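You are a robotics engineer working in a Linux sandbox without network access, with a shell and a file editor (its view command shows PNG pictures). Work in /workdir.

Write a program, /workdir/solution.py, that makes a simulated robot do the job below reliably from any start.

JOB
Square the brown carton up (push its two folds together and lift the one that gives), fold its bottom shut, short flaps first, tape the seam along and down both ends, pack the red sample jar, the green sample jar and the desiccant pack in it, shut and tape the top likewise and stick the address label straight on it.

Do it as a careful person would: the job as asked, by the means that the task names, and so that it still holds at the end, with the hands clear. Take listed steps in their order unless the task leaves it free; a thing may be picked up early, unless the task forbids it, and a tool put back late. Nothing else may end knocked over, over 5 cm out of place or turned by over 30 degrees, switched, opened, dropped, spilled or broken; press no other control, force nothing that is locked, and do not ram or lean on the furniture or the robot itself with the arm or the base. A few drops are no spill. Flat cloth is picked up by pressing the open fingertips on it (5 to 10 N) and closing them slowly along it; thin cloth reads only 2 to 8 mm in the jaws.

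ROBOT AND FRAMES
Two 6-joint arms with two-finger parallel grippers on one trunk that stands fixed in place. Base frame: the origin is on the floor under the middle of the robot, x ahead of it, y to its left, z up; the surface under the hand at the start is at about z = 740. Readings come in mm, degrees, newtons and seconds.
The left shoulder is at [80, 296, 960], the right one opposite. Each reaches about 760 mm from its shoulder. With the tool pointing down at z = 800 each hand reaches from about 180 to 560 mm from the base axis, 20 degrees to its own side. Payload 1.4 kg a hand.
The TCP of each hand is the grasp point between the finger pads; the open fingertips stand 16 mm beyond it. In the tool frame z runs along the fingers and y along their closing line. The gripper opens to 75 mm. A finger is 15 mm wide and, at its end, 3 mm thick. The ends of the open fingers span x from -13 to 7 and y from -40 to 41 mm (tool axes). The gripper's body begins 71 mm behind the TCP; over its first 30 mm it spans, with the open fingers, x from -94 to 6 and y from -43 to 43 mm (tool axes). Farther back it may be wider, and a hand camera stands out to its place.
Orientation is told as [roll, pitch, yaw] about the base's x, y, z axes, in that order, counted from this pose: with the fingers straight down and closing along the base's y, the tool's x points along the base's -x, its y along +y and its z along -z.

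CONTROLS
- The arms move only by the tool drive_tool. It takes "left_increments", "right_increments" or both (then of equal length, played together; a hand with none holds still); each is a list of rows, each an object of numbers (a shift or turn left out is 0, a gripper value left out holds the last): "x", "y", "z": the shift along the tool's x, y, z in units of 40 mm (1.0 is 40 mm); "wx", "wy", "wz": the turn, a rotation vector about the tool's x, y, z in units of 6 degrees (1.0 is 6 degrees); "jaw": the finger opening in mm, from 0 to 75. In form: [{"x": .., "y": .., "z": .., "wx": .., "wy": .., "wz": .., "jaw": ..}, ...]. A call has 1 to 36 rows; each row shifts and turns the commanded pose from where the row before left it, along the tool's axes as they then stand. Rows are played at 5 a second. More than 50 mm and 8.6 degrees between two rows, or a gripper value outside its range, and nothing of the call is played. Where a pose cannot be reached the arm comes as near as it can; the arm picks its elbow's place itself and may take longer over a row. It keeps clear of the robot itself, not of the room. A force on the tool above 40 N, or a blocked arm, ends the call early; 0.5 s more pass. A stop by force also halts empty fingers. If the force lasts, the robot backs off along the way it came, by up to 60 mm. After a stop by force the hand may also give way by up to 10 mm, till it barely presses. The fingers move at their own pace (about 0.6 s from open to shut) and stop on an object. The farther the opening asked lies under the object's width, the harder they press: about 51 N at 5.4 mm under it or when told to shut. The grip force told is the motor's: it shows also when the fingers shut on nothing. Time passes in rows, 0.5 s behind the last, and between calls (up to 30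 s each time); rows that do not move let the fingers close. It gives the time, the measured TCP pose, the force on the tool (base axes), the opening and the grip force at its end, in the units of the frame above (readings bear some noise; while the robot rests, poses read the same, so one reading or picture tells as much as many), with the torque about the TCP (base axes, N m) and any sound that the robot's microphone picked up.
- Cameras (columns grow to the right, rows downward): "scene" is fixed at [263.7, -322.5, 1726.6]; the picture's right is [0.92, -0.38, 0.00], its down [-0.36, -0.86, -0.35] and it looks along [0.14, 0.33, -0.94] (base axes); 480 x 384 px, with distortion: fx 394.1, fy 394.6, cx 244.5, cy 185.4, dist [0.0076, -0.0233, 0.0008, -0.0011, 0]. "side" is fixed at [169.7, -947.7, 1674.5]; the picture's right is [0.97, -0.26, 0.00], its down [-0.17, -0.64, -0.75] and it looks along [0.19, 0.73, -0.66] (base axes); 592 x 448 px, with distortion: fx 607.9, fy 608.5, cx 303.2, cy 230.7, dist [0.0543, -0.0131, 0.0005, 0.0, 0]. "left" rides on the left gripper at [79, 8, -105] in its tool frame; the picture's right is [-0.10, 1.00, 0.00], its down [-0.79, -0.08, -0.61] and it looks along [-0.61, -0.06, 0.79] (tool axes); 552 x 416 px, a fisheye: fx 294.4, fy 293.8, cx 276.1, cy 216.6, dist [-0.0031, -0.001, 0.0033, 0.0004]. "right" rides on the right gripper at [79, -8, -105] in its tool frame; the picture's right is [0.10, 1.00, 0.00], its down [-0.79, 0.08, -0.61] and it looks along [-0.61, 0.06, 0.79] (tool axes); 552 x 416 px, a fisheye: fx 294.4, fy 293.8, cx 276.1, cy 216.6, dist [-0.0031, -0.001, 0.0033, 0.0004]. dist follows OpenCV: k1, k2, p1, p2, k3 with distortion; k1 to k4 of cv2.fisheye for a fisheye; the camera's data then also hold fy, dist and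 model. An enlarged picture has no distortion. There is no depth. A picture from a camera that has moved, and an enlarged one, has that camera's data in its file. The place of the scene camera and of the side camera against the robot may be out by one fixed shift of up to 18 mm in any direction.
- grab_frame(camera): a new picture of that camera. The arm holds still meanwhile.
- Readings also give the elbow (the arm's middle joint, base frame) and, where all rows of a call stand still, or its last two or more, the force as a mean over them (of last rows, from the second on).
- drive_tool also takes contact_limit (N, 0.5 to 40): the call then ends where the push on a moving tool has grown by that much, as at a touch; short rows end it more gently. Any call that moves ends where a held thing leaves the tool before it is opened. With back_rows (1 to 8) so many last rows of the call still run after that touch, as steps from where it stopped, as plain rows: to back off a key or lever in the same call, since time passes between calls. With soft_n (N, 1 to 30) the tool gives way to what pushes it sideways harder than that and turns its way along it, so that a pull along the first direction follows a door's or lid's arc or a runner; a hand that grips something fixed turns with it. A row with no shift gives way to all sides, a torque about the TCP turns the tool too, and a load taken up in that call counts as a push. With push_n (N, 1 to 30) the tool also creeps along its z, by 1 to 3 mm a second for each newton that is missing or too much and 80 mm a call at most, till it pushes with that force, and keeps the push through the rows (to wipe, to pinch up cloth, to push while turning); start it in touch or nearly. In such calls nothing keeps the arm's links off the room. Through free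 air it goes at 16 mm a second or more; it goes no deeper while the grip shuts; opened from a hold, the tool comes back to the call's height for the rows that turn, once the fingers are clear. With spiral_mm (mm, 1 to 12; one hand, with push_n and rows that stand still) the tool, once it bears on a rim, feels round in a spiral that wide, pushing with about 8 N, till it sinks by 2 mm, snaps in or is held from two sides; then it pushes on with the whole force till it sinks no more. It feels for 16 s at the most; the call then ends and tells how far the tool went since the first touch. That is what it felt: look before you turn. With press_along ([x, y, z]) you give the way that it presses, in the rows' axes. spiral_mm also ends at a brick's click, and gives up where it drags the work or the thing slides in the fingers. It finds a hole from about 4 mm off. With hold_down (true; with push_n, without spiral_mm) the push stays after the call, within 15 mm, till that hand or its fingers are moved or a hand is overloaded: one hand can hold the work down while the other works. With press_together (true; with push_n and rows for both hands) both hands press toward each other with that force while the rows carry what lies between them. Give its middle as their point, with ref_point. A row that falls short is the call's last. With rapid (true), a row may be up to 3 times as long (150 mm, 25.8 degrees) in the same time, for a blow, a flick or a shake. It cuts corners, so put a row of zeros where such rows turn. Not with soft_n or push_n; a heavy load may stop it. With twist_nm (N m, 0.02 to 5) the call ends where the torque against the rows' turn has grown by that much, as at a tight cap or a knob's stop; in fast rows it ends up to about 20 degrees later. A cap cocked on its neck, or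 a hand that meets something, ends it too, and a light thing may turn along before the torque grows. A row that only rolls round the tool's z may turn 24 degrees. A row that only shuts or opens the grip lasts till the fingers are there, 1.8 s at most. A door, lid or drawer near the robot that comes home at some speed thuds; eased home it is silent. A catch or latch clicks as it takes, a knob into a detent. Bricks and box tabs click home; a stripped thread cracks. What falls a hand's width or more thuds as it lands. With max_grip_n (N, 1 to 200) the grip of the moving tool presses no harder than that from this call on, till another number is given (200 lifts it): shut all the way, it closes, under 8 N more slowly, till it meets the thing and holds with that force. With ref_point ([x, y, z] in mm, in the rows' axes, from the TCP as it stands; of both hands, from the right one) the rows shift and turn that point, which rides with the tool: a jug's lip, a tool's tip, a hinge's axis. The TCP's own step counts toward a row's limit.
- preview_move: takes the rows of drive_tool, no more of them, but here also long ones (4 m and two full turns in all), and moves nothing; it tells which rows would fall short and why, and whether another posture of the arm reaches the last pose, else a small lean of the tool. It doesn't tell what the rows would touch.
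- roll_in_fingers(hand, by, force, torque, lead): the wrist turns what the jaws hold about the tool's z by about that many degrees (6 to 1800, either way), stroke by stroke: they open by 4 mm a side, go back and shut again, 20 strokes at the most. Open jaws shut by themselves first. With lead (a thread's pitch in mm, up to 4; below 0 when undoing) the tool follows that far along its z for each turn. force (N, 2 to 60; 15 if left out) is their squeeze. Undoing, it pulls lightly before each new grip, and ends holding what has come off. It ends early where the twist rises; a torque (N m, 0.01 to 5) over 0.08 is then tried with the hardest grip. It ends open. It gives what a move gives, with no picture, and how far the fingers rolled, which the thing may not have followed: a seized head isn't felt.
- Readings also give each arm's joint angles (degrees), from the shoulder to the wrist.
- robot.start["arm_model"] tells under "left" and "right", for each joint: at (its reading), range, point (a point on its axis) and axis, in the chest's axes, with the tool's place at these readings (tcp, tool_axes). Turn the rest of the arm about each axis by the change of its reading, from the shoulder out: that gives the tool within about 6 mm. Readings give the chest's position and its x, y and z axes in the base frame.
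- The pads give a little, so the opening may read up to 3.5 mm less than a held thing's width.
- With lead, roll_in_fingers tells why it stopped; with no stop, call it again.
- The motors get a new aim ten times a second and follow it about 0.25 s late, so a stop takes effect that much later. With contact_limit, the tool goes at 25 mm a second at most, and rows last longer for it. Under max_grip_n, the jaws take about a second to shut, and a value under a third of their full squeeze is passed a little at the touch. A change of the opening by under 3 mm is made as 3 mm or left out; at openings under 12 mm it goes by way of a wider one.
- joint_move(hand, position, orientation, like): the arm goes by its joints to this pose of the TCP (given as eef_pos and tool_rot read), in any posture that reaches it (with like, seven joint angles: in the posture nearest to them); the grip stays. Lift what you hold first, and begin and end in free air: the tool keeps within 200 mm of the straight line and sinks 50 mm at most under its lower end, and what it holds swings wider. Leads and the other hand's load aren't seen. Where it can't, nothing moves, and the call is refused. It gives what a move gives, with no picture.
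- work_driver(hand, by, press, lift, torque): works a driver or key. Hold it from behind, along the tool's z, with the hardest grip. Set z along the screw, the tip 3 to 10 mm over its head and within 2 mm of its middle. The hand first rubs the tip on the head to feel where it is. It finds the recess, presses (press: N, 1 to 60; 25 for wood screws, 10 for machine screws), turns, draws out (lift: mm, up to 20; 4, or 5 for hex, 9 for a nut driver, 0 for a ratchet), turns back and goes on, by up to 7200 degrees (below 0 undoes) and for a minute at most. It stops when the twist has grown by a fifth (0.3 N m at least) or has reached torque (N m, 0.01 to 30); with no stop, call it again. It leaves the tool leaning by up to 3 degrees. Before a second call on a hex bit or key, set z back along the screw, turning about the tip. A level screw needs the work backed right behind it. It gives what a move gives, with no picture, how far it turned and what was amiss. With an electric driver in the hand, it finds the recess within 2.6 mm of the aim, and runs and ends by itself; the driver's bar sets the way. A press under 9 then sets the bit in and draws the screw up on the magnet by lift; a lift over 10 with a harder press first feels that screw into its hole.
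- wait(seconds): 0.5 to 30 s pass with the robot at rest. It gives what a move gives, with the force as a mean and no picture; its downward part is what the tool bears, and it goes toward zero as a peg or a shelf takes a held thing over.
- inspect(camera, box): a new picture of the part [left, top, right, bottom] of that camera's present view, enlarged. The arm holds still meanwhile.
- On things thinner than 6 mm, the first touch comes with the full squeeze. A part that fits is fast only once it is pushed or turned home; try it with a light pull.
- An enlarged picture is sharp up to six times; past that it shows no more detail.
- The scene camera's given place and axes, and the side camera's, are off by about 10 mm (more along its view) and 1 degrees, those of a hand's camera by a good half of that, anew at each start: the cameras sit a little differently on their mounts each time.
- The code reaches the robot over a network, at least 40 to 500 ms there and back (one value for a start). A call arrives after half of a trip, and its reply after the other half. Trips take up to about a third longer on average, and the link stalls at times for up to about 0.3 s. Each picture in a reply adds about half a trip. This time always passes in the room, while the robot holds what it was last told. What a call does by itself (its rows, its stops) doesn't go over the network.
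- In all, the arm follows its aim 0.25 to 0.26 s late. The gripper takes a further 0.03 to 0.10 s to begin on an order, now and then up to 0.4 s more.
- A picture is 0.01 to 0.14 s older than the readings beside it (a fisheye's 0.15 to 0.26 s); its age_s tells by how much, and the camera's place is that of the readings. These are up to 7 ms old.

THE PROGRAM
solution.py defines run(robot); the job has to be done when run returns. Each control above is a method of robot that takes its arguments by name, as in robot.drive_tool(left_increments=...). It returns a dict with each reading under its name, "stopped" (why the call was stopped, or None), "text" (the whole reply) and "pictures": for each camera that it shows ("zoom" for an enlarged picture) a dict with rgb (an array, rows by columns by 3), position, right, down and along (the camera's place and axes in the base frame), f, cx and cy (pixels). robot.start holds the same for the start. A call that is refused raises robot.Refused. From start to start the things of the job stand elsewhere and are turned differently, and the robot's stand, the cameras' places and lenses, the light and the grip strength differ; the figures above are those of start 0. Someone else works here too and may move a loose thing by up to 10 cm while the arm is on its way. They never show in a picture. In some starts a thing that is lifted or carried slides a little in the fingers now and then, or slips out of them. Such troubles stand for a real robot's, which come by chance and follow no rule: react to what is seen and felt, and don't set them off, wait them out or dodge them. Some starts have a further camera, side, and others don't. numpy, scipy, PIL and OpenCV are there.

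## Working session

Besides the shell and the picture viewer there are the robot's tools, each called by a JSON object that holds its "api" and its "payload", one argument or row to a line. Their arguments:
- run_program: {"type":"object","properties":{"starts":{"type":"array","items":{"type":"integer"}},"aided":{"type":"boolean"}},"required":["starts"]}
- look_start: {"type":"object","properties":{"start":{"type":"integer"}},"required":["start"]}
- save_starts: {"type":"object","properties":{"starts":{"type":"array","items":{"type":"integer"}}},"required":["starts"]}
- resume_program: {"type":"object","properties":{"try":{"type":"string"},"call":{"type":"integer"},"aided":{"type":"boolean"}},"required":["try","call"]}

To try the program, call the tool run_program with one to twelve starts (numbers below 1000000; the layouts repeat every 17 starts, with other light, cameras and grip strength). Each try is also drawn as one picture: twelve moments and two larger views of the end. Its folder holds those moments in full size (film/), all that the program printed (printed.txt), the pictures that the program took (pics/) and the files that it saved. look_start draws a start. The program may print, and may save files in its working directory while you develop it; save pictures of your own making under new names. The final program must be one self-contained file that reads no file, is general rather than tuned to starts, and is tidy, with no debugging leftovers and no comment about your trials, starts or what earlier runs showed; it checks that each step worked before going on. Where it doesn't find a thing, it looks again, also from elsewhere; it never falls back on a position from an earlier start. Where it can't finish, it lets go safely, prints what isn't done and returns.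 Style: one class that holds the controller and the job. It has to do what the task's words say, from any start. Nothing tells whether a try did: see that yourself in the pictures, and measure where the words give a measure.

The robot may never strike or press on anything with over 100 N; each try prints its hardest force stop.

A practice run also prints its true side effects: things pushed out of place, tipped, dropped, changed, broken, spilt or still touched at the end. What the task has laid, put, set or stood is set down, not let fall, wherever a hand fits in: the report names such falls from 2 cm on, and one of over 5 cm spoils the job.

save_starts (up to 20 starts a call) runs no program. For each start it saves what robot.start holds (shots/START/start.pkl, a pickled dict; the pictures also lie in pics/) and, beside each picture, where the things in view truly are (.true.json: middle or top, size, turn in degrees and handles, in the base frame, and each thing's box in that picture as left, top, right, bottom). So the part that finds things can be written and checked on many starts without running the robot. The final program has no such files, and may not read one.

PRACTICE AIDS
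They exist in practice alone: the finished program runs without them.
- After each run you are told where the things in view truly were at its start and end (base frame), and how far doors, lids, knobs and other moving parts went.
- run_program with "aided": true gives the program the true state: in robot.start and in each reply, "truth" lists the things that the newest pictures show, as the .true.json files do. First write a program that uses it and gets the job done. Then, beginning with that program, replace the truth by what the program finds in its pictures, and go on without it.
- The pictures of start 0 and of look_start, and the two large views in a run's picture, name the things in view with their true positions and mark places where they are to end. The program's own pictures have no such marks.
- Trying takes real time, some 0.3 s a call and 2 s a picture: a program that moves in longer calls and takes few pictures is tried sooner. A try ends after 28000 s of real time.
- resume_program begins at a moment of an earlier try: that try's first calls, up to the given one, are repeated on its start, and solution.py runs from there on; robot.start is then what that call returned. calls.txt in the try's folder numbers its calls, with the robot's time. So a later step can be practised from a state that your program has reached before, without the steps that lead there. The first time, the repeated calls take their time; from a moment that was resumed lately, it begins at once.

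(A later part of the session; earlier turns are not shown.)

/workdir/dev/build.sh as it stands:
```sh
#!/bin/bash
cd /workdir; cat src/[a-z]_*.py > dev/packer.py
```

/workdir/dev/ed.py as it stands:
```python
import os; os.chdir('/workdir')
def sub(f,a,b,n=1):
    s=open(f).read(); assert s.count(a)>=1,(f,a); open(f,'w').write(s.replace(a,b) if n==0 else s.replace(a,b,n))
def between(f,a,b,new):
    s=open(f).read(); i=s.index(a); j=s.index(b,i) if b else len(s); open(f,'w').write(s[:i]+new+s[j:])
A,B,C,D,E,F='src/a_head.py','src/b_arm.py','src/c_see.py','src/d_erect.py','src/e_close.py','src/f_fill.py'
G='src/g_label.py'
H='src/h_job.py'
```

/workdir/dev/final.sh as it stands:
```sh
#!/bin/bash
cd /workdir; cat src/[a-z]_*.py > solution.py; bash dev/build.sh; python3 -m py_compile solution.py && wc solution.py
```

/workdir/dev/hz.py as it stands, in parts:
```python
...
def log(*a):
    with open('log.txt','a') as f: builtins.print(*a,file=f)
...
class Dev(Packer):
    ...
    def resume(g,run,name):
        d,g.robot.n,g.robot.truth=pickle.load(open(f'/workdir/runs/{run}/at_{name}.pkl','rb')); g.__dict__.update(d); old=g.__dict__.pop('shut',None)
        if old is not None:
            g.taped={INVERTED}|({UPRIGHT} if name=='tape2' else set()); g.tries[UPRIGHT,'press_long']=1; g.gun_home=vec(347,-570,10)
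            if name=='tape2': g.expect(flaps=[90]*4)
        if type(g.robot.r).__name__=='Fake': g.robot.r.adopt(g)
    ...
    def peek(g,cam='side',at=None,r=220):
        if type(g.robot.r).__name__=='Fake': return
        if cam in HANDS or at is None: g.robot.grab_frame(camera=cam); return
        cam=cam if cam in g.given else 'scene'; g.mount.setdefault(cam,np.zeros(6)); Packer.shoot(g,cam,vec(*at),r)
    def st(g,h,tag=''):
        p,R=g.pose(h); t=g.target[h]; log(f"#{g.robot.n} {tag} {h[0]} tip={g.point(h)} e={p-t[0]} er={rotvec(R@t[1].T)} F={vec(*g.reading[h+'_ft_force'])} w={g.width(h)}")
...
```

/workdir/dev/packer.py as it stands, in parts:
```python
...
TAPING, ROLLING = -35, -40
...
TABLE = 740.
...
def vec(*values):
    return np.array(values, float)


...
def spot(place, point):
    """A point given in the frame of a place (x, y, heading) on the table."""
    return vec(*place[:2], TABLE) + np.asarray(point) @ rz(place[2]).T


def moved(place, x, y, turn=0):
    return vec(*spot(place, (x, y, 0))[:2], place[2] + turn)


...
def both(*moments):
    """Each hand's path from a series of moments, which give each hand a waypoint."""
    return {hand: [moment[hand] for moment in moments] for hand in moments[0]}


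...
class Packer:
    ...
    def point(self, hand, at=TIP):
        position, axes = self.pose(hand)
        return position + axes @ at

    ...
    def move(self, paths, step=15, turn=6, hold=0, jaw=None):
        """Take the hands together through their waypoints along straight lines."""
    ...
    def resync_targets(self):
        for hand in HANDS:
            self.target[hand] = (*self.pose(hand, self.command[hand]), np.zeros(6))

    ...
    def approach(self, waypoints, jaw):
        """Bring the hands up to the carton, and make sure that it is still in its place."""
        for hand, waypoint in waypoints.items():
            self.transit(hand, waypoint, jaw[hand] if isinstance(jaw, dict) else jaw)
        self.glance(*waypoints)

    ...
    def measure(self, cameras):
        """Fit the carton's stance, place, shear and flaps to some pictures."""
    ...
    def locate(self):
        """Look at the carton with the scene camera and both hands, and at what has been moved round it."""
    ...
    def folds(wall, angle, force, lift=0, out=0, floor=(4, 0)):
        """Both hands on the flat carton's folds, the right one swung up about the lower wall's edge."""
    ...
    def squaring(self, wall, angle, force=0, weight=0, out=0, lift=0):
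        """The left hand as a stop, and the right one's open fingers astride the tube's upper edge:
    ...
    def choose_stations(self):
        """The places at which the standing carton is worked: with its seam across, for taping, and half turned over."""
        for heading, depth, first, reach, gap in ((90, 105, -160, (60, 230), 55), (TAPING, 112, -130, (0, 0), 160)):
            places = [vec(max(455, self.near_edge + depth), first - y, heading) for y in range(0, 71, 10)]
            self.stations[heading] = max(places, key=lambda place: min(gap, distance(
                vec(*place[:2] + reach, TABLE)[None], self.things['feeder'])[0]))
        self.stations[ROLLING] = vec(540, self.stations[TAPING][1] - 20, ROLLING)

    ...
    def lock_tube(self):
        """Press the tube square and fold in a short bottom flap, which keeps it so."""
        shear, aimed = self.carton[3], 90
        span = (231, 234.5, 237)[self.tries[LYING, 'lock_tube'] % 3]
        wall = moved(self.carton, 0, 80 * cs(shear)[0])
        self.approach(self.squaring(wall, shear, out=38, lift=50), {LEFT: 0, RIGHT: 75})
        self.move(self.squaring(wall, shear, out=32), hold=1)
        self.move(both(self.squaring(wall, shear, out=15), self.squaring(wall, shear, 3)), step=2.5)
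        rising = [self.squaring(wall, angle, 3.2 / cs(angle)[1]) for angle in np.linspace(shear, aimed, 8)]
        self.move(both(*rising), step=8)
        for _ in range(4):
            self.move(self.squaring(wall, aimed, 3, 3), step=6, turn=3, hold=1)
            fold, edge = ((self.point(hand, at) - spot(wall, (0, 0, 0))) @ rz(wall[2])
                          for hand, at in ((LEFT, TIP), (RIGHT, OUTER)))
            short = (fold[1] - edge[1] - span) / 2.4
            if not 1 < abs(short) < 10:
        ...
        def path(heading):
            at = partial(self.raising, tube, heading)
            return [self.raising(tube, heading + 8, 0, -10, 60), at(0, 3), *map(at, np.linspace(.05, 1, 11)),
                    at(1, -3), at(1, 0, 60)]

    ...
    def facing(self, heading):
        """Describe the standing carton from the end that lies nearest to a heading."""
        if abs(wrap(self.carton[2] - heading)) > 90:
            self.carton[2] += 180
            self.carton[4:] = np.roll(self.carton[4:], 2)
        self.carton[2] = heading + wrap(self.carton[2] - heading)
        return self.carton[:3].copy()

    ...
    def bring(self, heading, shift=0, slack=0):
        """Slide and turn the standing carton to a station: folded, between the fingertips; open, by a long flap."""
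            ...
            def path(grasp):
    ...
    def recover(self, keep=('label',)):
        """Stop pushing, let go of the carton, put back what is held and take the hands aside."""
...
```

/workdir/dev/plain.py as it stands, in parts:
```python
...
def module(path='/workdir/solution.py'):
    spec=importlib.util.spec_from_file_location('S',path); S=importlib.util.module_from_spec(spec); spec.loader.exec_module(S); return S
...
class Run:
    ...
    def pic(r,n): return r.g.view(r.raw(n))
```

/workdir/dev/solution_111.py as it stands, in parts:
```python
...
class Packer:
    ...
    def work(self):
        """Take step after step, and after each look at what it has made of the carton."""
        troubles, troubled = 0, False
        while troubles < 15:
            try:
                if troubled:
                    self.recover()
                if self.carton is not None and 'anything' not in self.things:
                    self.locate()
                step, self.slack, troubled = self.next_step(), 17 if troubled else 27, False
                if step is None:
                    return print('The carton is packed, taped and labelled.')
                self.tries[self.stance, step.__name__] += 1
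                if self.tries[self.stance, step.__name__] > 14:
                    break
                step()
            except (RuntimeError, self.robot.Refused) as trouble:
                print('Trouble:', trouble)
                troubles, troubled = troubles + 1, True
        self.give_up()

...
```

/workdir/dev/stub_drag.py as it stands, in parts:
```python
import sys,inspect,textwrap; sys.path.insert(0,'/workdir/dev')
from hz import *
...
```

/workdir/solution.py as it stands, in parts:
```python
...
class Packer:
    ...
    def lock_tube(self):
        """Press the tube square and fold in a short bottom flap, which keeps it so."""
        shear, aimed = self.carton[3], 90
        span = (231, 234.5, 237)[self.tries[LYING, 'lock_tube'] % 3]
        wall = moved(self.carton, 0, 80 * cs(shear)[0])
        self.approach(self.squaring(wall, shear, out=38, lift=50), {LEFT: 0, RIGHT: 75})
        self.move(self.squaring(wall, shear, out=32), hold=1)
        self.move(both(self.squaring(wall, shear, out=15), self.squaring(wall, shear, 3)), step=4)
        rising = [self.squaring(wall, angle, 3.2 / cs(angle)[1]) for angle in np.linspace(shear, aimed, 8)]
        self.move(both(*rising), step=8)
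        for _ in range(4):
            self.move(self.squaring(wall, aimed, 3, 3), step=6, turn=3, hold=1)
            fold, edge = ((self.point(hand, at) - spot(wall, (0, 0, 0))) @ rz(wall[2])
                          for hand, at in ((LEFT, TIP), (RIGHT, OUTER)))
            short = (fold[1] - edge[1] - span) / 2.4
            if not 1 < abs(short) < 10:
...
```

```bash
cd /workdir; python3 - <<'E'
import sys; sys.path.insert(0,'/workdir/dev')
from ed import *
sub(D,'self.squaring(wall, shear, 3)), step=2.5)','self.squaring(wall, shear, 3)), step=4)')
E
bash dev/build.sh
python3 - <<'E'
import sys,pickle,numpy as np; sys.path.insert(0,'/workdir/dev')
from plain import *
S=module('/workdir/dev/packer.py')
for run,call,z in (('112_start127',82,86),('112_start134',70,56)):
    r=Run(S,run); g=r.g
    cams=[r.pic(n) for n in list(r.names)[list(r.names).index(z):][:3]]
    if '127' in run: g.carton[:3]=(430,-190,5)
    g.measure(cams); print(run,g.carton.round(1),g.place.keys(),g.things.keys())
    g.choose_stations(); g.slack=27
    g.command=dict(S.PARKED); g.resync_targets()
    d={k:v for k,v in g.__dict__.items() if k not in('robot','clouds','cameras','reading','jaw')}
    pickle.dump((d,call,{}),open(f'/workdir/runs/{run}/at_open.pkl','wb'))
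    print(open(f'/workdir/runs/{run}/calls.txt').read().split('\n')[call-4:call+7])
E
cat > dev/stub_open.py <<'E'
import sys,inspect,textwrap; sys.path.insert(0,'/workdir/dev')
from hz import *
import packer
RUN='112_start127'
def trial(g,step,rowwise=False):
    wall = moved(g.carton, 0, 80)
    g.approach(g.folds(wall, 0, 0, 40, 18), 0)
    g.move(g.folds(wall, 0, 0, out=18, floor=(-3, -6)), step=4, hold=1)
    floor = [g.point(hand)[2] - TABLE for hand in HANDS]
    push=lambda angle, force, lift=0, out=0: g.folds(wall, angle, force, lift, out, floor)
    log('floor',vec(*floor)); [g.st(h) for h in HANDS]
    if rowwise:
        for w in (push(0,1,4),*(push(0,f,5) for f in (2,3,4,5,6))):
            g.move(w,step=2.5); [g.st(h) for h in HANDS]
    elif step==2.5: g.move(both(push(0, 1, 4), push(0, 6, 5)), step=2.5)
    else: g.move(push(0, 1, 4), step=2.5); g.move(push(0, 6, 5), step=step)
    [g.st(h) for h in HANDS]
    g.move(both(push(0, 0, 4), push(0, 0, 40, 18)), step=10)
def run(robot):
    g=Dev(robot); g.resume(RUN,'open'); g.jaw={h:robot.start[h+'_grip_width'] for h in HANDS}
    for k,(step,rw) in enumerate(((2.5,0),(2.5,0),(1.5,0),(2.5,1),(2.5,0),(1.5,0))):
        try: log('TRIAL',step,rw); trial(g,step,rw); log('RESULT ok')
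        except RuntimeError as e: log('RESULT',e); [g.st(h) for h in HANDS]; g.peek('side',spot(g.carton,(0,190,0)),120); g.recover()
        g.locate()
E
cp dev/stub_open.py solution.py
```

```text
112_start127 [ 4.447e+02 -1.897e+02 -3.600e+00  3.000e-01  1.000e-01  3.100e+00
  2.000e-01  0.000e+00] dict_keys(['label']) dict_keys(['wall', 'placard', 'feeder', 'carton'])
['79 177.9 s drive_tool', '80 179.1 s drive_tool', '81 181.0 s drive_tool', '82 184.5 s drive_tool', '83 187.6 s drive_tool', '84 191.3 s drive_tool', '85 191.5 s grab_frame', '86 191.8 s grab_frame', '87 195.3 s drive_tool', '88 198.0 s drive_tool', '89 199.1 s drive_tool']
112_start134 [ 4.634e+02 -1.677e+02  3.410e+01  1.400e+00 -2.000e-01  1.700e+00
  8.000e-01  0.000e+00] dict_keys(['label']) dict_keys(['wall', 'placard', 'feeder', 'carton'])
['67 162.5 s drive_tool', '68 162.9 s inspect', '69 163.6 s grab_frame', '70 164.1 s grab_frame', '71 169.4 s drive_tool', '72 173.4 s drive_tool', '73 173.7 s grab_frame', '74 174.3 s grab_frame', '75 178.2 s drive_tool', '76 181.5 s drive_tool', '77 182.9 s drive_tool']
```

```bash
cd /workdir; python3 - <<'E'
import sys,pickle,numpy as np; sys.path.insert(0,'/workdir/dev')
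from plain import *
S=module('/workdir/dev/packer.py')
for run,call,z in (('112_start134',70,89),):
    r=Run(S,run); g=r.g
    cams=[r.pic(n) for n in list(r.names)[list(r.names).index(z):][:3]]
    g.carton[:3]=(445,-190,5)
    g.measure(cams); print(run,g.carton.round(1))
    g.choose_stations(); g.slack=27
    g.command=dict(S.PARKED); g.resync_targets()
    d={k:v for k,v in g.__dict__.items() if k not in('robot','clouds','cameras','reading','jaw')}
    pickle.dump((d,call,{}),open(f'/workdir/runs/{run}/at_open.pkl','wb'))
E
```

```text
112_start134 [ 4.526e+02 -2.016e+02 -3.200e+00  1.200e+00  4.000e-01  7.000e-01
  3.600e+00  1.300e+00]
```

{"api": "resume_program", "payload": {
  "try": "112_start127",
  "call": 82
}}

```text
start 127: the program ran to its end; ended at 339 s after 79 calls; force stops 0; side effects: none; picture: runs/115_start127/film.png
truly, at the start (base frame, mm): brown carton middle [375.0, -99.0, 742.0], turned -73.0 degrees; red sample jar middle [476.0, 290.0, 760.0], turned -89.0 degrees; brown carton inside top [332.0, -112.0, 823.0], turned -73.0 degrees; green sample jar middle [345.0, 167.0, 760.0], turned 54.0 degrees; desiccant pack middle [444.0, 124.0, 752.0], turned 101.0 degrees; address label middle [598.0, 135.0, 815.0], turned -62.0 degrees; brown carton left wall middle [365.0, -66.0, 748.0], turned to 2.0 degrees (shut 90.0, open 0.0); brown carton left bottom flap middle [281.0, -92.0, 748.0], turned to 0.0 degrees (shut 90.0, open 0.0); brown carton front bottom flap middle [288.0, -126.0, 742.0], turned to 0.0 degrees (shut 90.0, open 0.0); brown carton left top flap middle [448.0, -40.0, 748.0], turned to 0.0 degrees (shut 90.0, open 0.0); brown carton front top flap middle [462.0, -72.0, 742.0], turned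 to 0.0 degrees (shut 90.0, open 0.0); brown carton back wall middle [422.0, -252.0, 751.0], turned to 178.0 degrees (shut 90.0, open 0.0); brown carton back bottom flap middle [335.0, -279.0, 751.0], turned to 0.0 degrees (shut 90.0, open 0.0); brown carton back top flap middle [510.0, -225.0, 751.0], turned to 0.0 degrees (shut 90.0, open 0.0); brown carton right wall middle [433.0, -286.0, 745.0], turned to 2.0 degrees (shut 90.0, open 0.0); brown carton right bottom flap middle [349.0, -311.0, 745.0], turned to -0.0 degrees (shut 90.0, open 0.0)
truly, at the end (base frame, mm): brown carton middle [451.0, -80.0, 742.0], turned -95.0 degrees; red sample jar middle [476.0, 290.0, 760.0], turned -89.0 degrees; brown carton inside top [407.0, -77.0, 823.0], turned -95.0 degrees; green sample jar middle [334.0, -446.0, 760.0], turned 40.0 degrees; desiccant pack middle [453.0, 193.0, 752.0], turned -122.0 degrees; address label middle [598.0, 135.0, 815.0], turned -62.0 degrees; label feeder middle [621.0, 148.0, 777.0], turned -62.0 degrees
truly, parts that move: brown carton left wall turns from 90 (shut) to 0 (open) degrees: 2 at the start, 2 to 2 on the way, 2 at the end; brown carton left bottom flap turns from 90 (shut) to 0 (open) degrees: 0 at the start, 0 to 0 on the way, 0 at the end; brown carton front bottom flap turns from 90 (shut) to 0 (open) degrees: 0 at the start, 0 to 0.1 on the way, 0.1 at the end; brown carton left top flap turns from 90 (shut) to 0 (open) degrees: 0 at the start, 0 to 0 on the way, 0 at the end; brown carton front top flap turns from 90 (shut) to 0 (open) degrees: 0 at the start, 0 to 0.1 on the way, 0.1 at the end; brown carton back wall turns from 90 (shut) to 0 (open) degrees: 178 at the start, 178 to 178 on the way, 178 at the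 end; brown carton back bottom flap turns from 90 (shut) to 0 (open) degrees: 0 at the start, 0 to 0 on the way, 0 at the end; brown carton back top flap turns from 90 (shut) to 0 (open) degrees: 0 at the start, 0 to 0 on the way, 0 at the end
```

```bash
cd /workdir; cut -c1-130 runs/115_start127/log.txt | head -90
```

```text
TRIAL 2.5 0
floor [ 3.6 -2.1]
#87  l tip=[439.9  26.5 743.6] e=[ 1.5 -0.6  6.5] er=[-0.2 -0.4 -0.1] F=[0.3 0.5 1.9] w=0.0
#87  r tip=[ 411.2 -402.4  737.9] e=[-0.1  1.6  3.9] er=[ 0.  -0.4  0. ] F=[-3.1  0.9  1.9] w=0.0
#88  l tip=[430.4  12.5 741.7] e=[-6.6  3.2 -1.6] er=[0.9 1.3 0. ] F=[-2.2  6.8  3.3] w=0.0
#88  r tip=[ 412.  -377.9  739.3] e=[-0.2  7.7 -3.6] er=[1.6 0.5 0.1] F=[ 1.2 -5.6 -2. ] w=0.0
RESULT ok
TRIAL 2.5 0
floor [ 5.9 -1.8]
#99  l tip=[441.4  31.5 745.9] e=[ 1.2 -1.8  8.8] er=[-0.6 -0.4 -0.1] F=[0.3 0.4 1.3] w=0.0
#99  r tip=[ 413.5 -396.8  738.2] e=[1.3 0.7 4.2] er=[ 0.3 -0.6  0.1] F=[-3.6  0.7  0.9] w=0.0
#100  l tip=[429.   18.4 741.5] e=[-9.7  2.8 -4.1] er=[ 1.1  1.4 -0.2] F=[-3.7  6.9  4.1] w=0.0
#100  r tip=[ 412.  -372.9  738.9] e=[-1.1  6.4 -4.3] er=[1.4 0.6 0.1] F=[-0.5 -5.4 -1.9] w=0.0
RESULT ok
TRIAL 1.5 0
floor [ 4.9 -1.6]
#111  l tip=[442.2  39.1 744.9] e=[ 0.5 -0.5  7.9] er=[-0.2 -0.3 -0.1] F=[0.  0.3 1.9] w=0.0
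#111  r tip=[ 413.4 -391.1  738.4] e=[1.4 0.1 4.4] er=[ 0.  -0.3  0.1] F=[-3.4  0.2  2.3] w=0.0
#113  l tip=[428.8  24.8 741.9] e=[-11.3   2.9  -2.6] er=[ 1.2  1.7 -0.3] F=[-0.6  4.7  3.9] w=0.0
#113  r tip=[ 412.6 -366.   738.9] e=[-0.3  6.9 -4.5] er=[1.4 0.6 0.1] F=[-1.7 -5.  -1.5] w=0.0
RESULT ok
TRIAL 2.5 1
floor [ 5.8 -1.8]
#124  l tip=[442.3  43.8 745.8] e=[ 0.2 -1.3  8.7] er=[-0.5 -0.6 -0.1] F=[0.4 0.9 1.9] w=0.0
#124  r tip=[ 413.5 -384.6  738.2] e=[1.1 1.2 4.2] er=[ 0.2 -0.5 -0. ] F=[-3.1  0.9  1.3] w=0.0
#125  l tip=[435.1  38.5 741.4] e=[-5.5 11.  -4.1] er=[1.  1.4 0.7] F=[-0.1  3.8  3.7] w=0.0
#125  r tip=[ 413.7 -364.8  738.9] e=[ 0.3  2.9 -3.3] er=[0.5 0.3 0.3] F=[ 1.7 -1.3 -1.4] w=0.0
#126  l tip=[430.4  30.7 742. ] e=[-10.    3.3  -3.4] er=[ 1.2  1.5 -0.1] F=[0.7 0.1 2.9] w=0.0
#126  r tip=[ 413.1 -360.7  739. ] e=[-0.3  6.8 -4.1] er=[1.3 0.5 0.1] F=[ 4.2 -1.4 -1.7] w=0.0
#127  l tip=[430.3  30.8 742. ] e=[-10.1   3.4  -3.4] er=[ 1.2  1.6 -0. ] F=[-1.3  3.7  3. ] w=0.0
#127  r tip=[ 412.3 -360.   739.2] e=[-1.   7.4 -4. ] er=[1.4 0.7 0.2] F=[-1.4 -2.9 -1.8] w=0.0
#128  l tip=[429.9  30.5 741.9] e=[-10.5   3.1  -3.6] er=[ 1.2  1.6 -0.1] F=[-0.5  3.8  3.8] w=0.0
#128  r tip=[ 412.4 -360.1  739.2] e=[-1.   7.3 -3.9] er=[1.4 0.7 0.2] F=[ 0.  -3.2 -1.8] w=0.0
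#129  l tip=[430.1  30.5 742. ] e=[-10.3   3.1  -3.4] er=[ 1.2  1.5 -0.1] F=[0.5 4.4 2.3] w=0.0
#129  r tip=[ 412.6 -360.6  738.8] e=[-0.8  6.9 -4.4] er=[1.3 0.6 0. ] F=[ 2.1 -4.7 -1.1] w=0.0
#130  l tip=[429.9  31.  741.7] e=[-10.6   3.6  -3.8] er=[ 1.3  1.6 -0. ] F=[-1.4  6.5  3.1] w=0.0
#130  r tip=[ 413.  -360.6  739.1] e=[-0.4  6.9 -4. ] er=[1.4 0.5 0.3] F=[-0.7 -5.7 -0.8] w=0.0
#130  l tip=[429.9  31.  741.7] e=[-10.6   3.6  -3.8] er=[ 1.3  1.6 -0. ] F=[-1.4  6.5  3.1] w=0.0
#130  r tip=[ 413.  -360.6  739.1] e=[-0.4  6.9 -4. ] er=[1.4 0.5 0.3] F=[-0.7 -5.7 -0.8] w=0.0
RESULT ok
TRIAL 2.5 0
floor [ 5.6 -1. ]
#141  l tip=[443.   50.6 745.6] e=[-0.6 -1.1  8.5] er=[-0.2 -0.5 -0.2] F=[ 0.4 -0.1  1.7] w=0.0
#141  r tip=[ 413.8 -377.7  739. ] e=[0.9 1.4 5. ] er=[ 0.3 -0.4  0. ] F=[-2.   0.   0.6] w=0.0
#142  l tip=[428.8  36.3 741.9] e=[-13.1   2.3  -3.3] er=[ 1.1  1.7 -0.2] F=[-3.4  6.   2.7] w=0.0
#142  r tip=[ 413.4 -355.5  740.4] e=[-0.5  5.5 -3.5] er=[0.9 0.5 0.1] F=[ 2.  -6.9 -1.8] w=0.0
RESULT ok
TRIAL 1.5 0
floor [ 6.7 -1.7]
#153  l tip=[442.8  53.8 746.7] e=[-1.2 -1.9  9.5] er=[-0.3 -0.5 -0.2] F=[0.8 0.1 2. ] w=0.0
#153  r tip=[ 413.2 -372.3  738.3] e=[0.5 2.7 4.2] er=[ 0.4 -0.3  0.2] F=[-3.4  0.3  1.1] w=0.0
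#155  l tip=[429.6  42.  741.1] e=[-12.6   3.9  -5.1] er=[1.4 2.  0. ] F=[1.7 5.6 3.8] w=0.0
#155  r tip=[ 413.1 -349.1  739.7] e=[-0.7  7.7 -3.5] er=[1.3 0.5 0.2] F=[ 3.4 -4.7 -2. ] w=0.0
RESULT ok
```

```bash
cd /workdir; cat > solution.py <<'E'
import sys; sys.path.insert(0,'/workdir/dev')
from hz import *
class D2(Dev):
    def drag(g,goal,level=False): log('drag',g.facing(TAPING),'->',goal,level); super().drag(goal,level)
def run(robot):
    g=D2(robot); g.resume('112_start128','drag')
    g.locate()
    try: g.bring(TAPING); log('RESULT',g.facing(TAPING))
    except RuntimeError as e: log('RESULT',e)
E
```

```text
(no output)
```

{"api": "resume_program", "payload": {
  "try": "112_start128",
  "call": 241
}}

```text
start 128: the program ran to its end; ended at 545 s after 25 calls; force stops 0; side effects: none; picture: runs/116_start128/film.png
truly, at the start (base frame, mm): brown carton middle [503.0, -199.0, 742.0], turned -95.0 degrees; red sample jar middle [371.0, 117.0, 760.0], turned 11.0 degrees; brown carton inside top [458.0, -195.0, 823.0], turned -95.0 degrees; green sample jar middle [448.0, 181.0, 760.0], turned 72.0 degrees; desiccant pack middle [428.0, -8.0, 752.0], turned 50.0 degrees; address label middle [582.0, 83.0, 815.0], turned -74.0 degrees; brown carton left bottom flap middle [419.0, -156.0, 748.0], turned to 0.0 degrees (shut 90.0, open 0.0); brown carton front bottom flap middle [412.0, -191.0, 742.0], turned to 0.0 degrees (shut 90.0, open 0.0); brown carton left wall middle [506.0, -164.0, 748.0], turned to 2.0 degrees (shut 90.0, open 0.0); brown carton back bottom flap middle [398.0, -350.0, 751.0], turned to 0.0 degrees (shut 90.0, open 0.0); brown carton right bottom flap middle [399.0, -386.0, 745.0], turned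 to -0.0 degrees (shut 90.0, open 0.0); brown carton back wall middle [489.0, -358.0, 751.0], turned to 178.0 degrees (shut 90.0, open 0.0); brown carton left top flap middle [593.0, -171.0, 748.0], turned to 0.0 degrees (shut 90.0, open 0.0); brown carton right wall middle [486.0, -393.0, 745.0], turned to 2.0 degrees (shut 90.0, open 0.0); brown carton front top flap middle [594.0, -207.0, 742.0], turned to 0.0 degrees (shut 90.0, open 0.0); brown carton back top flap middle [580.0, -366.0, 751.0], turned to 0.0 degrees (shut 90.0, open 0.0)
truly, at the end (base frame, mm): brown carton middle [407.0, -202.0, 871.0], turned -30.0 degrees; red sample jar middle [359.0, 177.0, 760.0], turned 11.0 degrees; brown carton inside top [448.0, -131.0, 916.0], turned -30.0 degrees; green sample jar middle [448.0, 181.0, 760.0], turned 72.0 degrees; desiccant pack middle [559.0, 234.0, 752.0], turned 60.0 degrees; address label middle [582.0, 83.0, 815.0], turned -74.0 degrees; brown carton front bottom flap middle [423.0, -174.0, 947.0], turned to 52.9 degrees (shut 90.0, open 0.0); brown carton left bottom flap middle [385.0, -96.0, 919.0], turned to 88.8 degrees (shut 90.0, open 0.0); brown carton back bottom flap middle [479.0, -92.0, 947.0], turned to 52.8 degrees (shut 90.0, open 0.0); brown carton left wall middle [350.0, -74.0, 871.0], turned to 87.6 degrees (shut 90.0, open 0.0); brown carton right bottom flap middle [518.0, -170.0, 919.0], turned to 88.8 degrees (shut 90.0, open 0.0); label feeder middle [607.0, 90.0, 777.0], turned -74.0 degrees; brown carton back wall middle [495.0, -64.0, 871.0], turned to 92.4 degrees (shut 90.0, open 0.0)
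truly, parts that move: brown carton left bottom flap turns from 90 (shut) to 0 (open) degrees: 0 at the start, 0 to 88.9 on the way, 88.8 at the end; brown carton front bottom flap turns from 90 (shut) to 0 (open) degrees: 0 at the start, 0 to 53 on the way, 52.9 at the end; brown carton left wall turns from 90 (shut) to 0 (open) degrees: 2 at the start, 2 to 87.6 on the way, 87.6 at the end; brown carton back bottom flap turns from 90 (shut) to 0 (open) degrees: 0 at the start, 0 to 53 on the way, 52.8 at the end; brown carton right bottom flap turns from 90 (shut) to 0 (open) degrees: -0 at the start, -0 to 88.9 on the way, 88.8 at the end; brown carton back wall turns from 90 (shut) to 0 (open) degrees: 178 at the start, 92.4 to 178 on the way, 92.4 at the end; brown carton left top flap turns from 90 (shut) to 0 (open) degrees: 0 at the start, 0 to 0 on the way, 0 at the end; brown carton right wall turns from 90 (shut) to 0 (open) degrees: 2 at the start, 2 to 87.6 on the way, 87.6 at the end
```

```bash
cd /workdir; cut -c1-130 runs/116_start128/log.txt | head -40
```

```text
drag [ 426.4 -110.   -32.4] -> [ 455. -130.  -35.] False
drag [ 427.3 -110.9  -32.2] -> [ 455. -130.  -35.] True
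RESULT [ 454.5 -128.6  -29.6]
```

```bash
cd /workdir; python3 - <<'E'
import sys; sys.path.insert(0,'/workdir/dev')
from ed import *
sub(H,"troubles, troubled = 0, False","step, troubles, troubled = self.calibrate, 0, False")
sub(H,"print('Trouble:', trouble)","print(f'Trouble in or after {step.__name__}:', trouble)")
E
bash dev/final.sh; cp solution.py dev/solution_117.py; diff dev/solution_111.py solution.py
```

```text
  1993  13383 107335 solution.py
1160,1161c1160,1162
<     def drag(self, goal):
<         """Slide the carton some way toward a place: flat, under two fingertips; standing, between them."""
---
>     def drag(self, goal, level=False):
>         """Slide the carton some way toward a place: flat, under two fingertips; standing, between them.
>         Level hands need more room, but their tips grip the walls better."""
1185c1186
<                  for roll, pitches in product((0, 45), ((55, 65, 78), (42, 30)))
---
>                  for roll, pitches in product((0, 45), ((78, 65, 55) if level else (55, 65, 78), (42, 30)))
1307c1308,1309
<         for _ in range(4):
---
>         misses = []
>         for _ in range(5):
1309,1310c1311,1312
<             near = norm((now - goal) * (.7, 1, 2.5)) < self.slack + slack
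<             if near and now[0] > self.near_edge + 85 * (heading == TAPING):
---
>             misses.append(norm((now - goal) * (.7, 1, 2.5)))
>             if misses[-1] < self.slack + slack and now[0] > self.near_edge + 85 * (heading == TAPING):
1314c1316
<                 self.drag(goal)
---
>                 self.drag(goal, level=(np.diff(misses) > -10).any())
1957c1959
<         troubles, troubled = 0, False
---
>         step, troubles, troubled = self.calibrate, 0, False
1972c1974
<                 print('Trouble:', trouble)
---
>                 print(f'Trouble in or after {step.__name__}:', trouble)
```

{"api": "run_program", "payload": {
  "starts": [139,140,141,142,143,144,145,146,147,148,149,150]
}}

```text
start 139: the program ran to its end; ended at 1268 s after 512 calls; force stops 0; side effects: none; picture: runs/117_start139/film.png
truly, at the start (base frame, mm): brown carton middle [468.0, -147.0, 742.0], turned -131.0 degrees; red sample jar middle [260.0, 90.0, 760.0], turned 144.0 degrees; brown carton inside top [435.0, -118.0, 823.0], turned -131.0 degrees; green sample jar middle [371.0, 293.0, 760.0], turned -78.0 degrees; desiccant pack middle [374.0, 79.0, 752.0], turned 29.0 degrees; address label middle [514.0, 126.0, 815.0], turned -112.0 degrees; brown carton back bottom flap middle [295.0, -209.0, 751.0], turned to 0.0 degrees (shut 90.0, open 0.0); brown carton back wall middle [364.0, -268.0, 751.0], turned to 178.0 degrees (shut 90.0, open 0.0); brown carton right bottom flap middle [275.0, -238.0, 745.0], turned to -0.0 degrees (shut 90.0, open 0.0); brown carton front bottom flap middle [399.0, -88.0, 742.0], turned to 0.0 degrees (shut 90.0, open 0.0); brown carton left bottom flap middle [425.0, -63.0, 748.0], turned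 to 0.0 degrees (shut 90.0, open 0.0); brown carton left wall middle [491.0, -120.0, 748.0], turned to 2.0 degrees (shut 90.0, open 0.0); brown carton back top flap middle [434.0, -328.0, 751.0], turned to 0.0 degrees (shut 90.0, open 0.0); brown carton front top flap middle [538.0, -206.0, 742.0], turned to 0.0 degrees (shut 90.0, open 0.0); brown carton left top flap middle [558.0, -177.0, 748.0], turned to 0.0 degrees (shut 90.0, open 0.0); label feeder middle [538.0, 116.0, 777.0], turned -112.0 degrees
truly, at the end (base frame, mm): brown carton middle [406.0, -206.0, 792.0], turned 145.0 degrees; red sample jar middle [515.0, -176.0, 767.0], turned 63.0 degrees; brown carton inside top [452.0, -139.0, 748.0], turned 145.0 degrees; green sample jar middle [471.0, -145.0, 765.0], turned -110.0 degrees; desiccant pack middle [399.0, -101.0, 759.0], turned 141.0 degrees; address label middle [427.0, -166.0, 845.0], turned -125.0 degrees; label feeder middle [538.0, 116.0, 777.0], turned -113.0 degrees; brown carton front top flap middle [429.0, -172.0, 843.0], turned to 90.1 degrees (shut 90.0, open 0.0); brown carton right top flap middle [389.0, -95.0, 839.0], turned to 89.8 degrees (shut 90.0, open 0.0); brown carton back top flap middle [475.0, -104.0, 843.0], turned to 90.1 degrees (shut 90.0, open 0.0)
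truly, parts that move: brown carton back bottom flap turns from 90 (shut) to 0 (open) degrees: 0 at the start, -2.1 to 90.3 on the way, 90 at the end; brown carton back wall turns from 90 (shut) to 0 (open) degrees: 178 at the start, 79.4 to 178 on the way, 90.2 at the end; brown carton right bottom flap turns from 90 (shut) to 0 (open) degrees: -0 at the start, -0 to 138.8 on the way, 89.7 at the end; brown carton front bottom flap turns from 90 (shut) to 0 (open) degrees: 0 at the start, -2.6 to 90.3 on the way, 90 at the end; brown carton left bottom flap turns from 90 (shut) to 0 (open) degrees: 0 at the start, 0 to 138.1 on the way, 89.7 at the end; brown carton left wall turns from 90 (shut) to 0 (open) degrees: 2 at the start, 2 to 100.6 on the way, 89.8 at the end; brown carton back top flap turns from 90 (shut) to 0 (open) degrees: 0 at the start, -1.9 to 90.3 on the way, 90.1 at the end; brown carton front top flap turns from 90 (shut) to 0 (open) degrees: 0 at the start, -1.1 to 90.3 on the way, 90.1 at the end
The carton is packed, taped and labelled.

start 140: the program ran to its end; ended at 1225 s after 482 calls; force stops 0; side effects: none; picture: runs/117_start140/film.png
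truly, at the start (base frame, mm): brown carton middle [522.0, -91.0, 742.0], turned -94.0 degrees; red sample jar middle [494.0, 137.0, 760.0], turned -35.0 degrees; brown carton inside top [477.0, -88.0, 823.0], turned -94.0 degrees; green sample jar middle [410.0, 79.0, 760.0], turned 158.0 degrees; desiccant pack middle [395.0, 160.0, 752.0], turned 4.0 degrees; address label middle [614.0, 110.0, 815.0], turned -76.0 degrees; brown carton front bottom flap middle [431.0, -85.0, 742.0], turned to 0.0 degrees (shut 90.0, open 0.0); brown carton left bottom flap middle [437.0, -50.0, 748.0], turned to 0.0 degrees (shut 90.0, open 0.0); brown carton back bottom flap middle [419.0, -244.0, 751.0], turned to 0.0 degrees (shut 90.0, open 0.0); brown carton left wall middle [524.0, -56.0, 748.0], turned to 2.0 degrees (shut 90.0, open 0.0); brown carton back wall middle [510.0, -251.0, 751.0], turned to 178.0 degrees (shut 90.0, open 0.0); brown carton left top flap middle [612.0, -62.0, 748.0], turned to 0.0 degrees (shut 90.0, open 0.0); brown carton front top flap middle [613.0, -98.0, 742.0], turned to 0.0 degrees (shut 90.0, open 0.0); label feeder middle [639.0, 117.0, 777.0], turned -76.0 degrees; brown carton back top flap middle [601.0, -257.0, 751.0], turned to 0.0 degrees (shut 90.0, open 0.0)
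truly, at the end (base frame, mm): brown carton middle [411.0, -268.0, 792.0], turned 146.0 degrees; red sample jar middle [520.0, -243.0, 767.0], turned -100.0 degrees; brown carton inside top [457.0, -200.0, 748.0], turned 146.0 degrees; green sample jar middle [475.0, -212.0, 766.0], turned 82.0 degrees; desiccant pack middle [409.0, -166.0, 759.0], turned 142.0 degrees; address label middle [436.0, -229.0, 845.0], turned -124.0 degrees; brown carton right top flap middle [394.0, -157.0, 839.0], turned to 89.8 degrees (shut 90.0, open 0.0); brown carton front top flap middle [434.0, -234.0, 843.0], turned to 90.1 degrees (shut 90.0, open 0.0); label feeder middle [639.0, 116.0, 777.0], turned -76.0 degrees; brown carton back top flap middle [479.0, -166.0, 843.0], turned to 90.1 degrees (shut 90.0, open 0.0); brown carton right wall middle [360.0, -135.0, 792.0], turned to 89.6 degrees (shut 90.0, open 0.0); brown carton left top flap middle [520.0, -243.0, 839.0], turned to 89.8 degrees (shut 90.0, open 0.0)
truly, parts that move: brown carton front bottom flap turns from 90 (shut) to 0 (open) degrees: 0 at the start, -2.8 to 90.3 on the way, 90 at the end; brown carton left bottom flap turns from 90 (shut) to 0 (open) degrees: 0 at the start, 0 to 138.5 on the way, 89.7 at the end; brown carton back bottom flap turns from 90 (shut) to 0 (open) degrees: 0 at the start, -2.3 to 90.3 on the way, 90 at the end; brown carton left wall turns from 90 (shut) to 0 (open) degrees: 2 at the start, 2 to 97.7 on the way, 89.6 at the end; brown carton back wall turns from 90 (shut) to 0 (open) degrees: 178 at the start, 82.3 to 178 on the way, 90.4 at the end; brown carton left top flap turns from 90 (shut) to 0 (open) degrees: 0 at the start, 0 to 128.9 on the way, 89.8 at the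 end; brown carton front top flap turns from 90 (shut) to 0 (open) degrees: 0 at the start, 0 to 90.3 on the way, 90.1 at the end; brown carton back top flap turns from 90 (shut) to 0 (open) degrees: 0 at the start, -0.3 to 90.3 on the way, 90.1 at the end
The carton is packed, taped and labelled.

start 141: the program ran to its end; ended at 1382 s after 498 calls; force stops 0; side effects: none; picture: runs/117_start141/film.png
truly, at the start (base frame, mm): brown carton middle [462.0, -120.0, 742.0], turned -90.0 degrees; red sample jar middle [456.0, 249.0, 760.0], turned 157.0 degrees; brown carton inside top [417.0, -120.0, 823.0], turned -90.0 degrees; green sample jar middle [355.0, 51.0, 760.0], turned -69.0 degrees; desiccant pack middle [314.0, 248.0, 752.0], turned 79.0 degrees; address label middle [577.0, 140.0, 815.0], turned -90.0 degrees; brown carton left bottom flap middle [375.0, -85.0, 748.0], turned to 0.0 degrees (shut 90.0, open 0.0); brown carton front bottom flap middle [371.0, -120.0, 742.0], turned to 0.0 degrees (shut 90.0, open 0.0); brown carton left wall middle [462.0, -85.0, 748.0], turned to 2.0 degrees (shut 90.0, open 0.0); brown carton back bottom flap middle [371.0, -280.0, 751.0], turned to 0.0 degrees (shut 90.0, open 0.0); brown carton back wall middle [462.0, -280.0, 751.0], turned to 178.0 degrees (shut 90.0, open 0.0); brown carton left top flap middle [549.0, -85.0, 748.0], turned to 0.0 degrees (shut 90.0, open 0.0); brown carton front top flap middle [553.0, -120.0, 742.0], turned to 0.0 degrees (shut 90.0, open 0.0); brown carton back top flap middle [553.0, -280.0, 751.0], turned to 0.0 degrees (shut 90.0, open 0.0)
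truly, at the end (base frame, mm): brown carton middle [411.0, -208.0, 792.0], turned 144.0 degrees; red sample jar middle [525.0, -185.0, 767.0], turned -119.0 degrees; brown carton inside top [458.0, -141.0, 748.0], turned 144.0 degrees; green sample jar middle [479.0, -151.0, 766.0], turned -99.0 degrees; desiccant pack middle [411.0, -107.0, 759.0], turned 142.0 degrees; address label middle [434.0, -173.0, 845.0], turned -129.0 degrees; label feeder middle [603.0, 140.0, 777.0], turned -90.0 degrees; brown carton front top flap middle [434.0, -175.0, 843.0], turned to 90.1 degrees (shut 90.0, open 0.0); brown carton right top flap middle [397.0, -96.0, 839.0], turned to 89.9 degrees (shut 90.0, open 0.0); brown carton back top flap middle [482.0, -107.0, 843.0], turned to 90.0 degrees (shut 90.0, open 0.0)
truly, parts that move: brown carton left bottom flap turns from 90 (shut) to 0 (open) degrees: 0 at the start, 0 to 138.8 on the way, 89.7 at the end; brown carton front bottom flap turns from 90 (shut) to 0 (open) degrees: 0 at the start, -2.8 to 90.3 on the way, 90 at the end; brown carton left wall turns from 90 (shut) to 0 (open) degrees: 2 at the start, 2 to 96.5 on the way, 89.7 at the end; brown carton back bottom flap turns from 90 (shut) to 0 (open) degrees: 0 at the start, -2.1 to 90.3 on the way, 90 at the end; brown carton back wall turns from 90 (shut) to 0 (open) degrees: 178 at the start, 83.5 to 178 on the way, 90.3 at the end; brown carton left top flap turns from 90 (shut) to 0 (open) degrees: 0 at the start, 0 to 129 on the way, 89.8 at the end; brown carton front top flap turns from 90 (shut) to 0 (open) degrees: 0 at the start, -1.6 to 90.3 on the way, 90.1 at the end; brown carton back top flap turns from 90 (shut) to 0 (open) degrees: 0 at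 the start, 0 to 90.3 on the way, 90 at the end
The carton is packed, taped and labelled.

start 142: the program ran to its end; ended at 1192 s after 513 calls; force stops 0; side effects: none; picture: runs/117_start142/film.png
truly, at the start (base frame, mm): brown carton middle [510.0, -117.0, 742.0], turned -66.0 degrees; red sample jar middle [423.0, 61.0, 760.0], turned 62.0 degrees; brown carton inside top [469.0, -135.0, 823.0], turned -66.0 degrees; green sample jar middle [309.0, 304.0, 760.0], turned -32.0 degrees; desiccant pack middle [393.0, 156.0, 752.0], turned 158.0 degrees; address label middle [574.0, 134.0, 815.0], turned -88.0 degrees; brown carton left bottom flap middle [416.0, -120.0, 748.0], turned to 0.0 degrees (shut 90.0, open 0.0); brown carton front bottom flap middle [426.0, -154.0, 742.0], turned to 0.0 degrees (shut 90.0, open 0.0); brown carton left wall middle [495.0, -85.0, 748.0], turned to 2.0 degrees (shut 90.0, open 0.0); brown carton left top flap middle [575.0, -49.0, 748.0], turned to 0.0 degrees (shut 90.0, open 0.0); brown carton back bottom flap middle [491.0, -300.0, 751.0], turned to 0.0 degrees (shut 90.0, open 0.0); brown carton front top flap middle [593.0, -80.0, 742.0], turned to 0.0 degrees (shut 90.0, open 0.0); brown carton back wall middle [575.0, -263.0, 751.0], turned to 178.0 degrees (shut 90.0, open 0.0); brown carton right bottom flap middle [509.0, -331.0, 745.0], turned to -0.0 degrees (shut 90.0, open 0.0); brown carton right wall middle [589.0, -295.0, 745.0], turned to 2.0 degrees (shut 90.0, open 0.0); label feeder middle [600.0, 135.0, 777.0], turned -88.0 degrees
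truly, at the end (base frame, mm): brown carton middle [403.0, -207.0, 792.0], turned 146.0 degrees; red sample jar middle [516.0, -177.0, 767.0], turned -3.0 degrees; brown carton inside top [449.0, -139.0, 748.0], turned 146.0 degrees; green sample jar middle [471.0, -145.0, 766.0], turned -61.0 degrees; desiccant pack middle [405.0, -102.0, 759.0], turned -38.0 degrees; address label middle [429.0, -168.0, 845.0], turned -125.0 degrees; label feeder middle [600.0, 135.0, 777.0], turned -88.0 degrees; brown carton front top flap middle [426.0, -173.0, 843.0], turned to 90.1 degrees (shut 90.0, open 0.0); brown carton right top flap middle [386.0, -96.0, 839.0], turned to 89.8 degrees (shut 90.0, open 0.0)
truly, parts that move: brown carton left bottom flap turns from 90 (shut) to 0 (open) degrees: 0 at the start, 0 to 139.1 on the way, 89.7 at the end; brown carton front bottom flap turns from 90 (shut) to 0 (open) degrees: 0 at the start, -2.9 to 90.3 on the way, 90 at the end; brown carton left wall turns from 90 (shut) to 0 (open) degrees: 2 at the start, 2 to 97.3 on the way, 89.8 at the end; brown carton left top flap turns from 90 (shut) to 0 (open) degrees: 0 at the start, 0 to 128.9 on the way, 89.8 at the end; brown carton back bottom flap turns from 90 (shut) to 0 (open) degrees: 0 at the start, -2.2 to 90.3 on the way, 90 at the end; brown carton front top flap turns from 90 (shut) to 0 (open) degrees: 0 at the start, -2.1 to 90.3 on the way, 90.1 at the end; brown carton back wall turns from 90 (shut) to 0 (open) degrees: 178 at the start, 82.8 to 178 on the way, 90.2 at the end; brown carton right bottom flap turns from 90 (shut) to 0 (open) degrees: -0 at the start, -0 to 137.8 on the way, 89.7 at the end
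The carton is packed, taped and labelled.

start 143: the program ran to its end; ended at 1317 s after 570 calls; force stops 0; side effects: none; picture: runs/117_start143/film.png
truly, at the start (base frame, mm): red sample jar middle [315.0, -5.0, 760.0], turned -73.0 degrees; brown carton inside top [378.0, -175.0, 823.0], turned -90.0 degrees; green sample jar middle [386.0, 106.0, 760.0], turned -114.0 degrees; desiccant pack middle [485.0, 42.0, 752.0], turned 97.0 degrees; address label middle [577.0, 40.0, 815.0], turned -90.0 degrees; brown carton left bottom flap middle [335.0, -140.0, 748.0], turned to 0.0 degrees (shut 90.0, open 0.0); brown carton front bottom flap middle [331.0, -175.0, 742.0], turned to 0.0 degrees (shut 90.0, open 0.0); brown carton left wall middle [423.0, -140.0, 748.0], turned to 2.0 degrees (shut 90.0, open 0.0); brown carton back bottom flap middle [331.0, -335.0, 751.0], turned to 0.0 degrees (shut 90.0, open 0.0); brown carton left top flap middle [510.0, -140.0, 748.0], turned to 0.0 degrees (shut 90.0, open 0.0); brown carton back wall middle [422.0, -335.0, 751.0], turned to 178.0 degrees (shut 90.0, open 0.0); brown carton front top flap middle [514.0, -175.0, 742.0], turned to 0.0 degrees (shut 90.0, open 0.0); brown carton right bottom flap middle [335.0, -370.0, 745.0], turned to -0.0 degrees (shut 90.0, open 0.0); brown carton right wall middle [422.0, -370.0, 745.0], turned to 2.0 degrees (shut 90.0, open 0.0); brown carton back top flap middle [514.0, -335.0, 751.0], turned to 0.0 degrees (shut 90.0, open 0.0); brown carton right top flap middle [510.0, -370.0, 745.0], turned to -0.0 degrees (shut 90.0, open 0.0)
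truly, at the end (base frame, mm): brown carton middle [410.0, -297.0, 792.0], turned 148.0 degrees; red sample jar middle [520.0, -262.0, 767.0], turned -150.0 degrees; brown carton inside top [453.0, -228.0, 748.0], turned 148.0 degrees; green sample jar middle [470.0, -236.0, 765.0], turned -140.0 degrees; desiccant pack middle [400.0, -194.0, 759.0], turned 144.0 degrees; address label middle [434.0, -254.0, 845.0], turned -122.0 degrees; brown carton right top flap middle [388.0, -187.0, 839.0], turned to 89.8 degrees (shut 90.0, open 0.0); brown carton front top flap middle [431.0, -263.0, 843.0], turned to 90.1 degrees (shut 90.0, open 0.0); brown carton back top flap middle [475.0, -193.0, 843.0], turned to 90.1 degrees (shut 90.0, open 0.0); label feeder middle [603.0, 40.0, 777.0], turned -90.0 degrees; brown carton right wall middle [354.0, -166.0, 792.0], turned to 89.8 degrees (shut 90.0, open 0.0)
truly, parts that move: brown carton left bottom flap turns from 90 (shut) to 0 (open) degrees: 0 at the start, 0 to 137.3 on the way, 89.7 at the end; brown carton front bottom flap turns from 90 (shut) to 0 (open) degrees: 0 at the start, -3.1 to 90.3 on the way, 90 at the end; brown carton left wall turns from 90 (shut) to 0 (open) degrees: 2 at the start, 2 to 96.3 on the way, 89.8 at the end; brown carton back bottom flap turns from 90 (shut) to 0 (open) degrees: 0 at the start, -2 to 90.3 on the way, 90 at the end; brown carton left top flap turns from 90 (shut) to 0 (open) degrees: 0 at the start, 0 to 128.8 on the way, 89.8 at the end; brown carton back wall turns from 90 (shut) to 0 (open) degrees: 178 at the start, 83.7 to 178 on the way, 90.2 at the end; brown carton front top flap turns from 90 (shut) to 0 (open) degrees: 0 at the start, -1 to 90.3 on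 the way, 90.1 at the end; brown carton right bottom flap turns from 90 (shut) to 0 (open) degrees: -0 at the start, -0 to 138.2 on the way, 89.7 at the end
Trouble in or after calibrate: a move fell short
The carton is packed, taped and labelled.

start 144: the program ran to its end; ended at 1440 s after 540 calls; force stops 0; side effects: none; picture: runs/117_start144/film.png
truly, at the start (base frame, mm): brown carton middle [375.0, -99.0, 742.0], turned -73.0 degrees; red sample jar middle [476.0, 290.0, 760.0], turned -89.0 degrees; brown carton inside top [332.0, -112.0, 823.0], turned -73.0 degrees; green sample jar middle [345.0, 167.0, 760.0], turned 54.0 degrees; desiccant pack middle [444.0, 124.0, 752.0], turned 101.0 degrees; address label middle [598.0, 136.0, 815.0], turned -62.0 degrees; brown carton left bottom flap middle [281.0, -92.0, 748.0], turned to 0.0 degrees (shut 90.0, open 0.0); brown carton front bottom flap middle [288.0, -126.0, 742.0], turned to 0.0 degrees (shut 90.0, open 0.0); brown carton left wall middle [365.0, -66.0, 748.0], turned to 2.0 degrees (shut 90.0, open 0.0); brown carton left top flap middle [448.0, -40.0, 748.0], turned to 0.0 degrees (shut 90.0, open 0.0); brown carton front top flap middle [462.0, -72.0, 742.0], turned to 0.0 degrees (shut 90.0, open 0.0); brown carton back bottom flap middle [335.0, -279.0, 751.0], turned to 0.0 degrees (shut 90.0, open 0.0); brown carton back wall middle [422.0, -252.0, 751.0], turned to 178.0 degrees (shut 90.0, open 0.0); brown carton back top flap middle [510.0, -225.0, 751.0], turned to 0.0 degrees (shut 90.0, open 0.0); label feeder middle [621.0, 148.0, 777.0], turned -62.0 degrees
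truly, at the end (base frame, mm): brown carton middle [403.0, -269.0, 792.0], turned 144.0 degrees; red sample jar middle [511.0, -243.0, 767.0], turned -107.0 degrees; brown carton inside top [451.0, -202.0, 748.0], turned 144.0 degrees; green sample jar middle [463.0, -210.0, 765.0], turned 23.0 degrees; desiccant pack middle [398.0, -163.0, 759.0], turned -39.0 degrees; address label middle [431.0, -237.0, 845.0], turned -127.0 degrees; label feeder middle [621.0, 148.0, 777.0], turned -62.0 degrees; brown carton right top flap middle [389.0, -157.0, 839.0], turned to 89.9 degrees (shut 90.0, open 0.0); brown carton front top flap middle [427.0, -236.0, 843.0], turned to 90.1 degrees (shut 90.0, open 0.0); brown carton back top flap middle [474.0, -168.0, 843.0], turned to 90.0 degrees (shut 90.0, open 0.0); brown carton right wall middle [355.0, -134.0, 792.0], turned to 89.6 degrees (shut 90.0, open 0.0)
truly, parts that move: brown carton left bottom flap turns from 90 (shut) to 0 (open) degrees: 0 at the start, 0 to 139.1 on the way, 89.7 at the end; brown carton front bottom flap turns from 90 (shut) to 0 (open) degrees: 0 at the start, -3 to 90.3 on the way, 90 at the end; brown carton left wall turns from 90 (shut) to 0 (open) degrees: 2 at the start, 2 to 90 on the way, 89.6 at the end; brown carton left top flap turns from 90 (shut) to 0 (open) degrees: 0 at the start, 0 to 128.9 on the way, 89.9 at the end; brown carton front top flap turns from 90 (shut) to 0 (open) degrees: 0 at the start, -1.6 to 90.3 on the way, 90.1 at the end; brown carton back bottom flap turns from 90 (shut) to 0 (open) degrees: 0 at the start, -2.1 to 90.3 on the way, 90 at the end; brown carton back wall turns from 90 (shut) to 0 (open) degrees: 178 at the start, 90 to 178 on the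 way, 90.4 at the end; brown carton back top flap turns from 90 (shut) to 0 (open) degrees: 0 at the start, 0 to 90.3 on the way, 90 at the end
Trouble in or after pack: the pack is not in the fingers
The carton is packed, taped and labelled.

start 145: the program ran to its end; ended at 1291 s after 535 calls; force stops 0; side effects: none; picture: runs/117_start145/film.png
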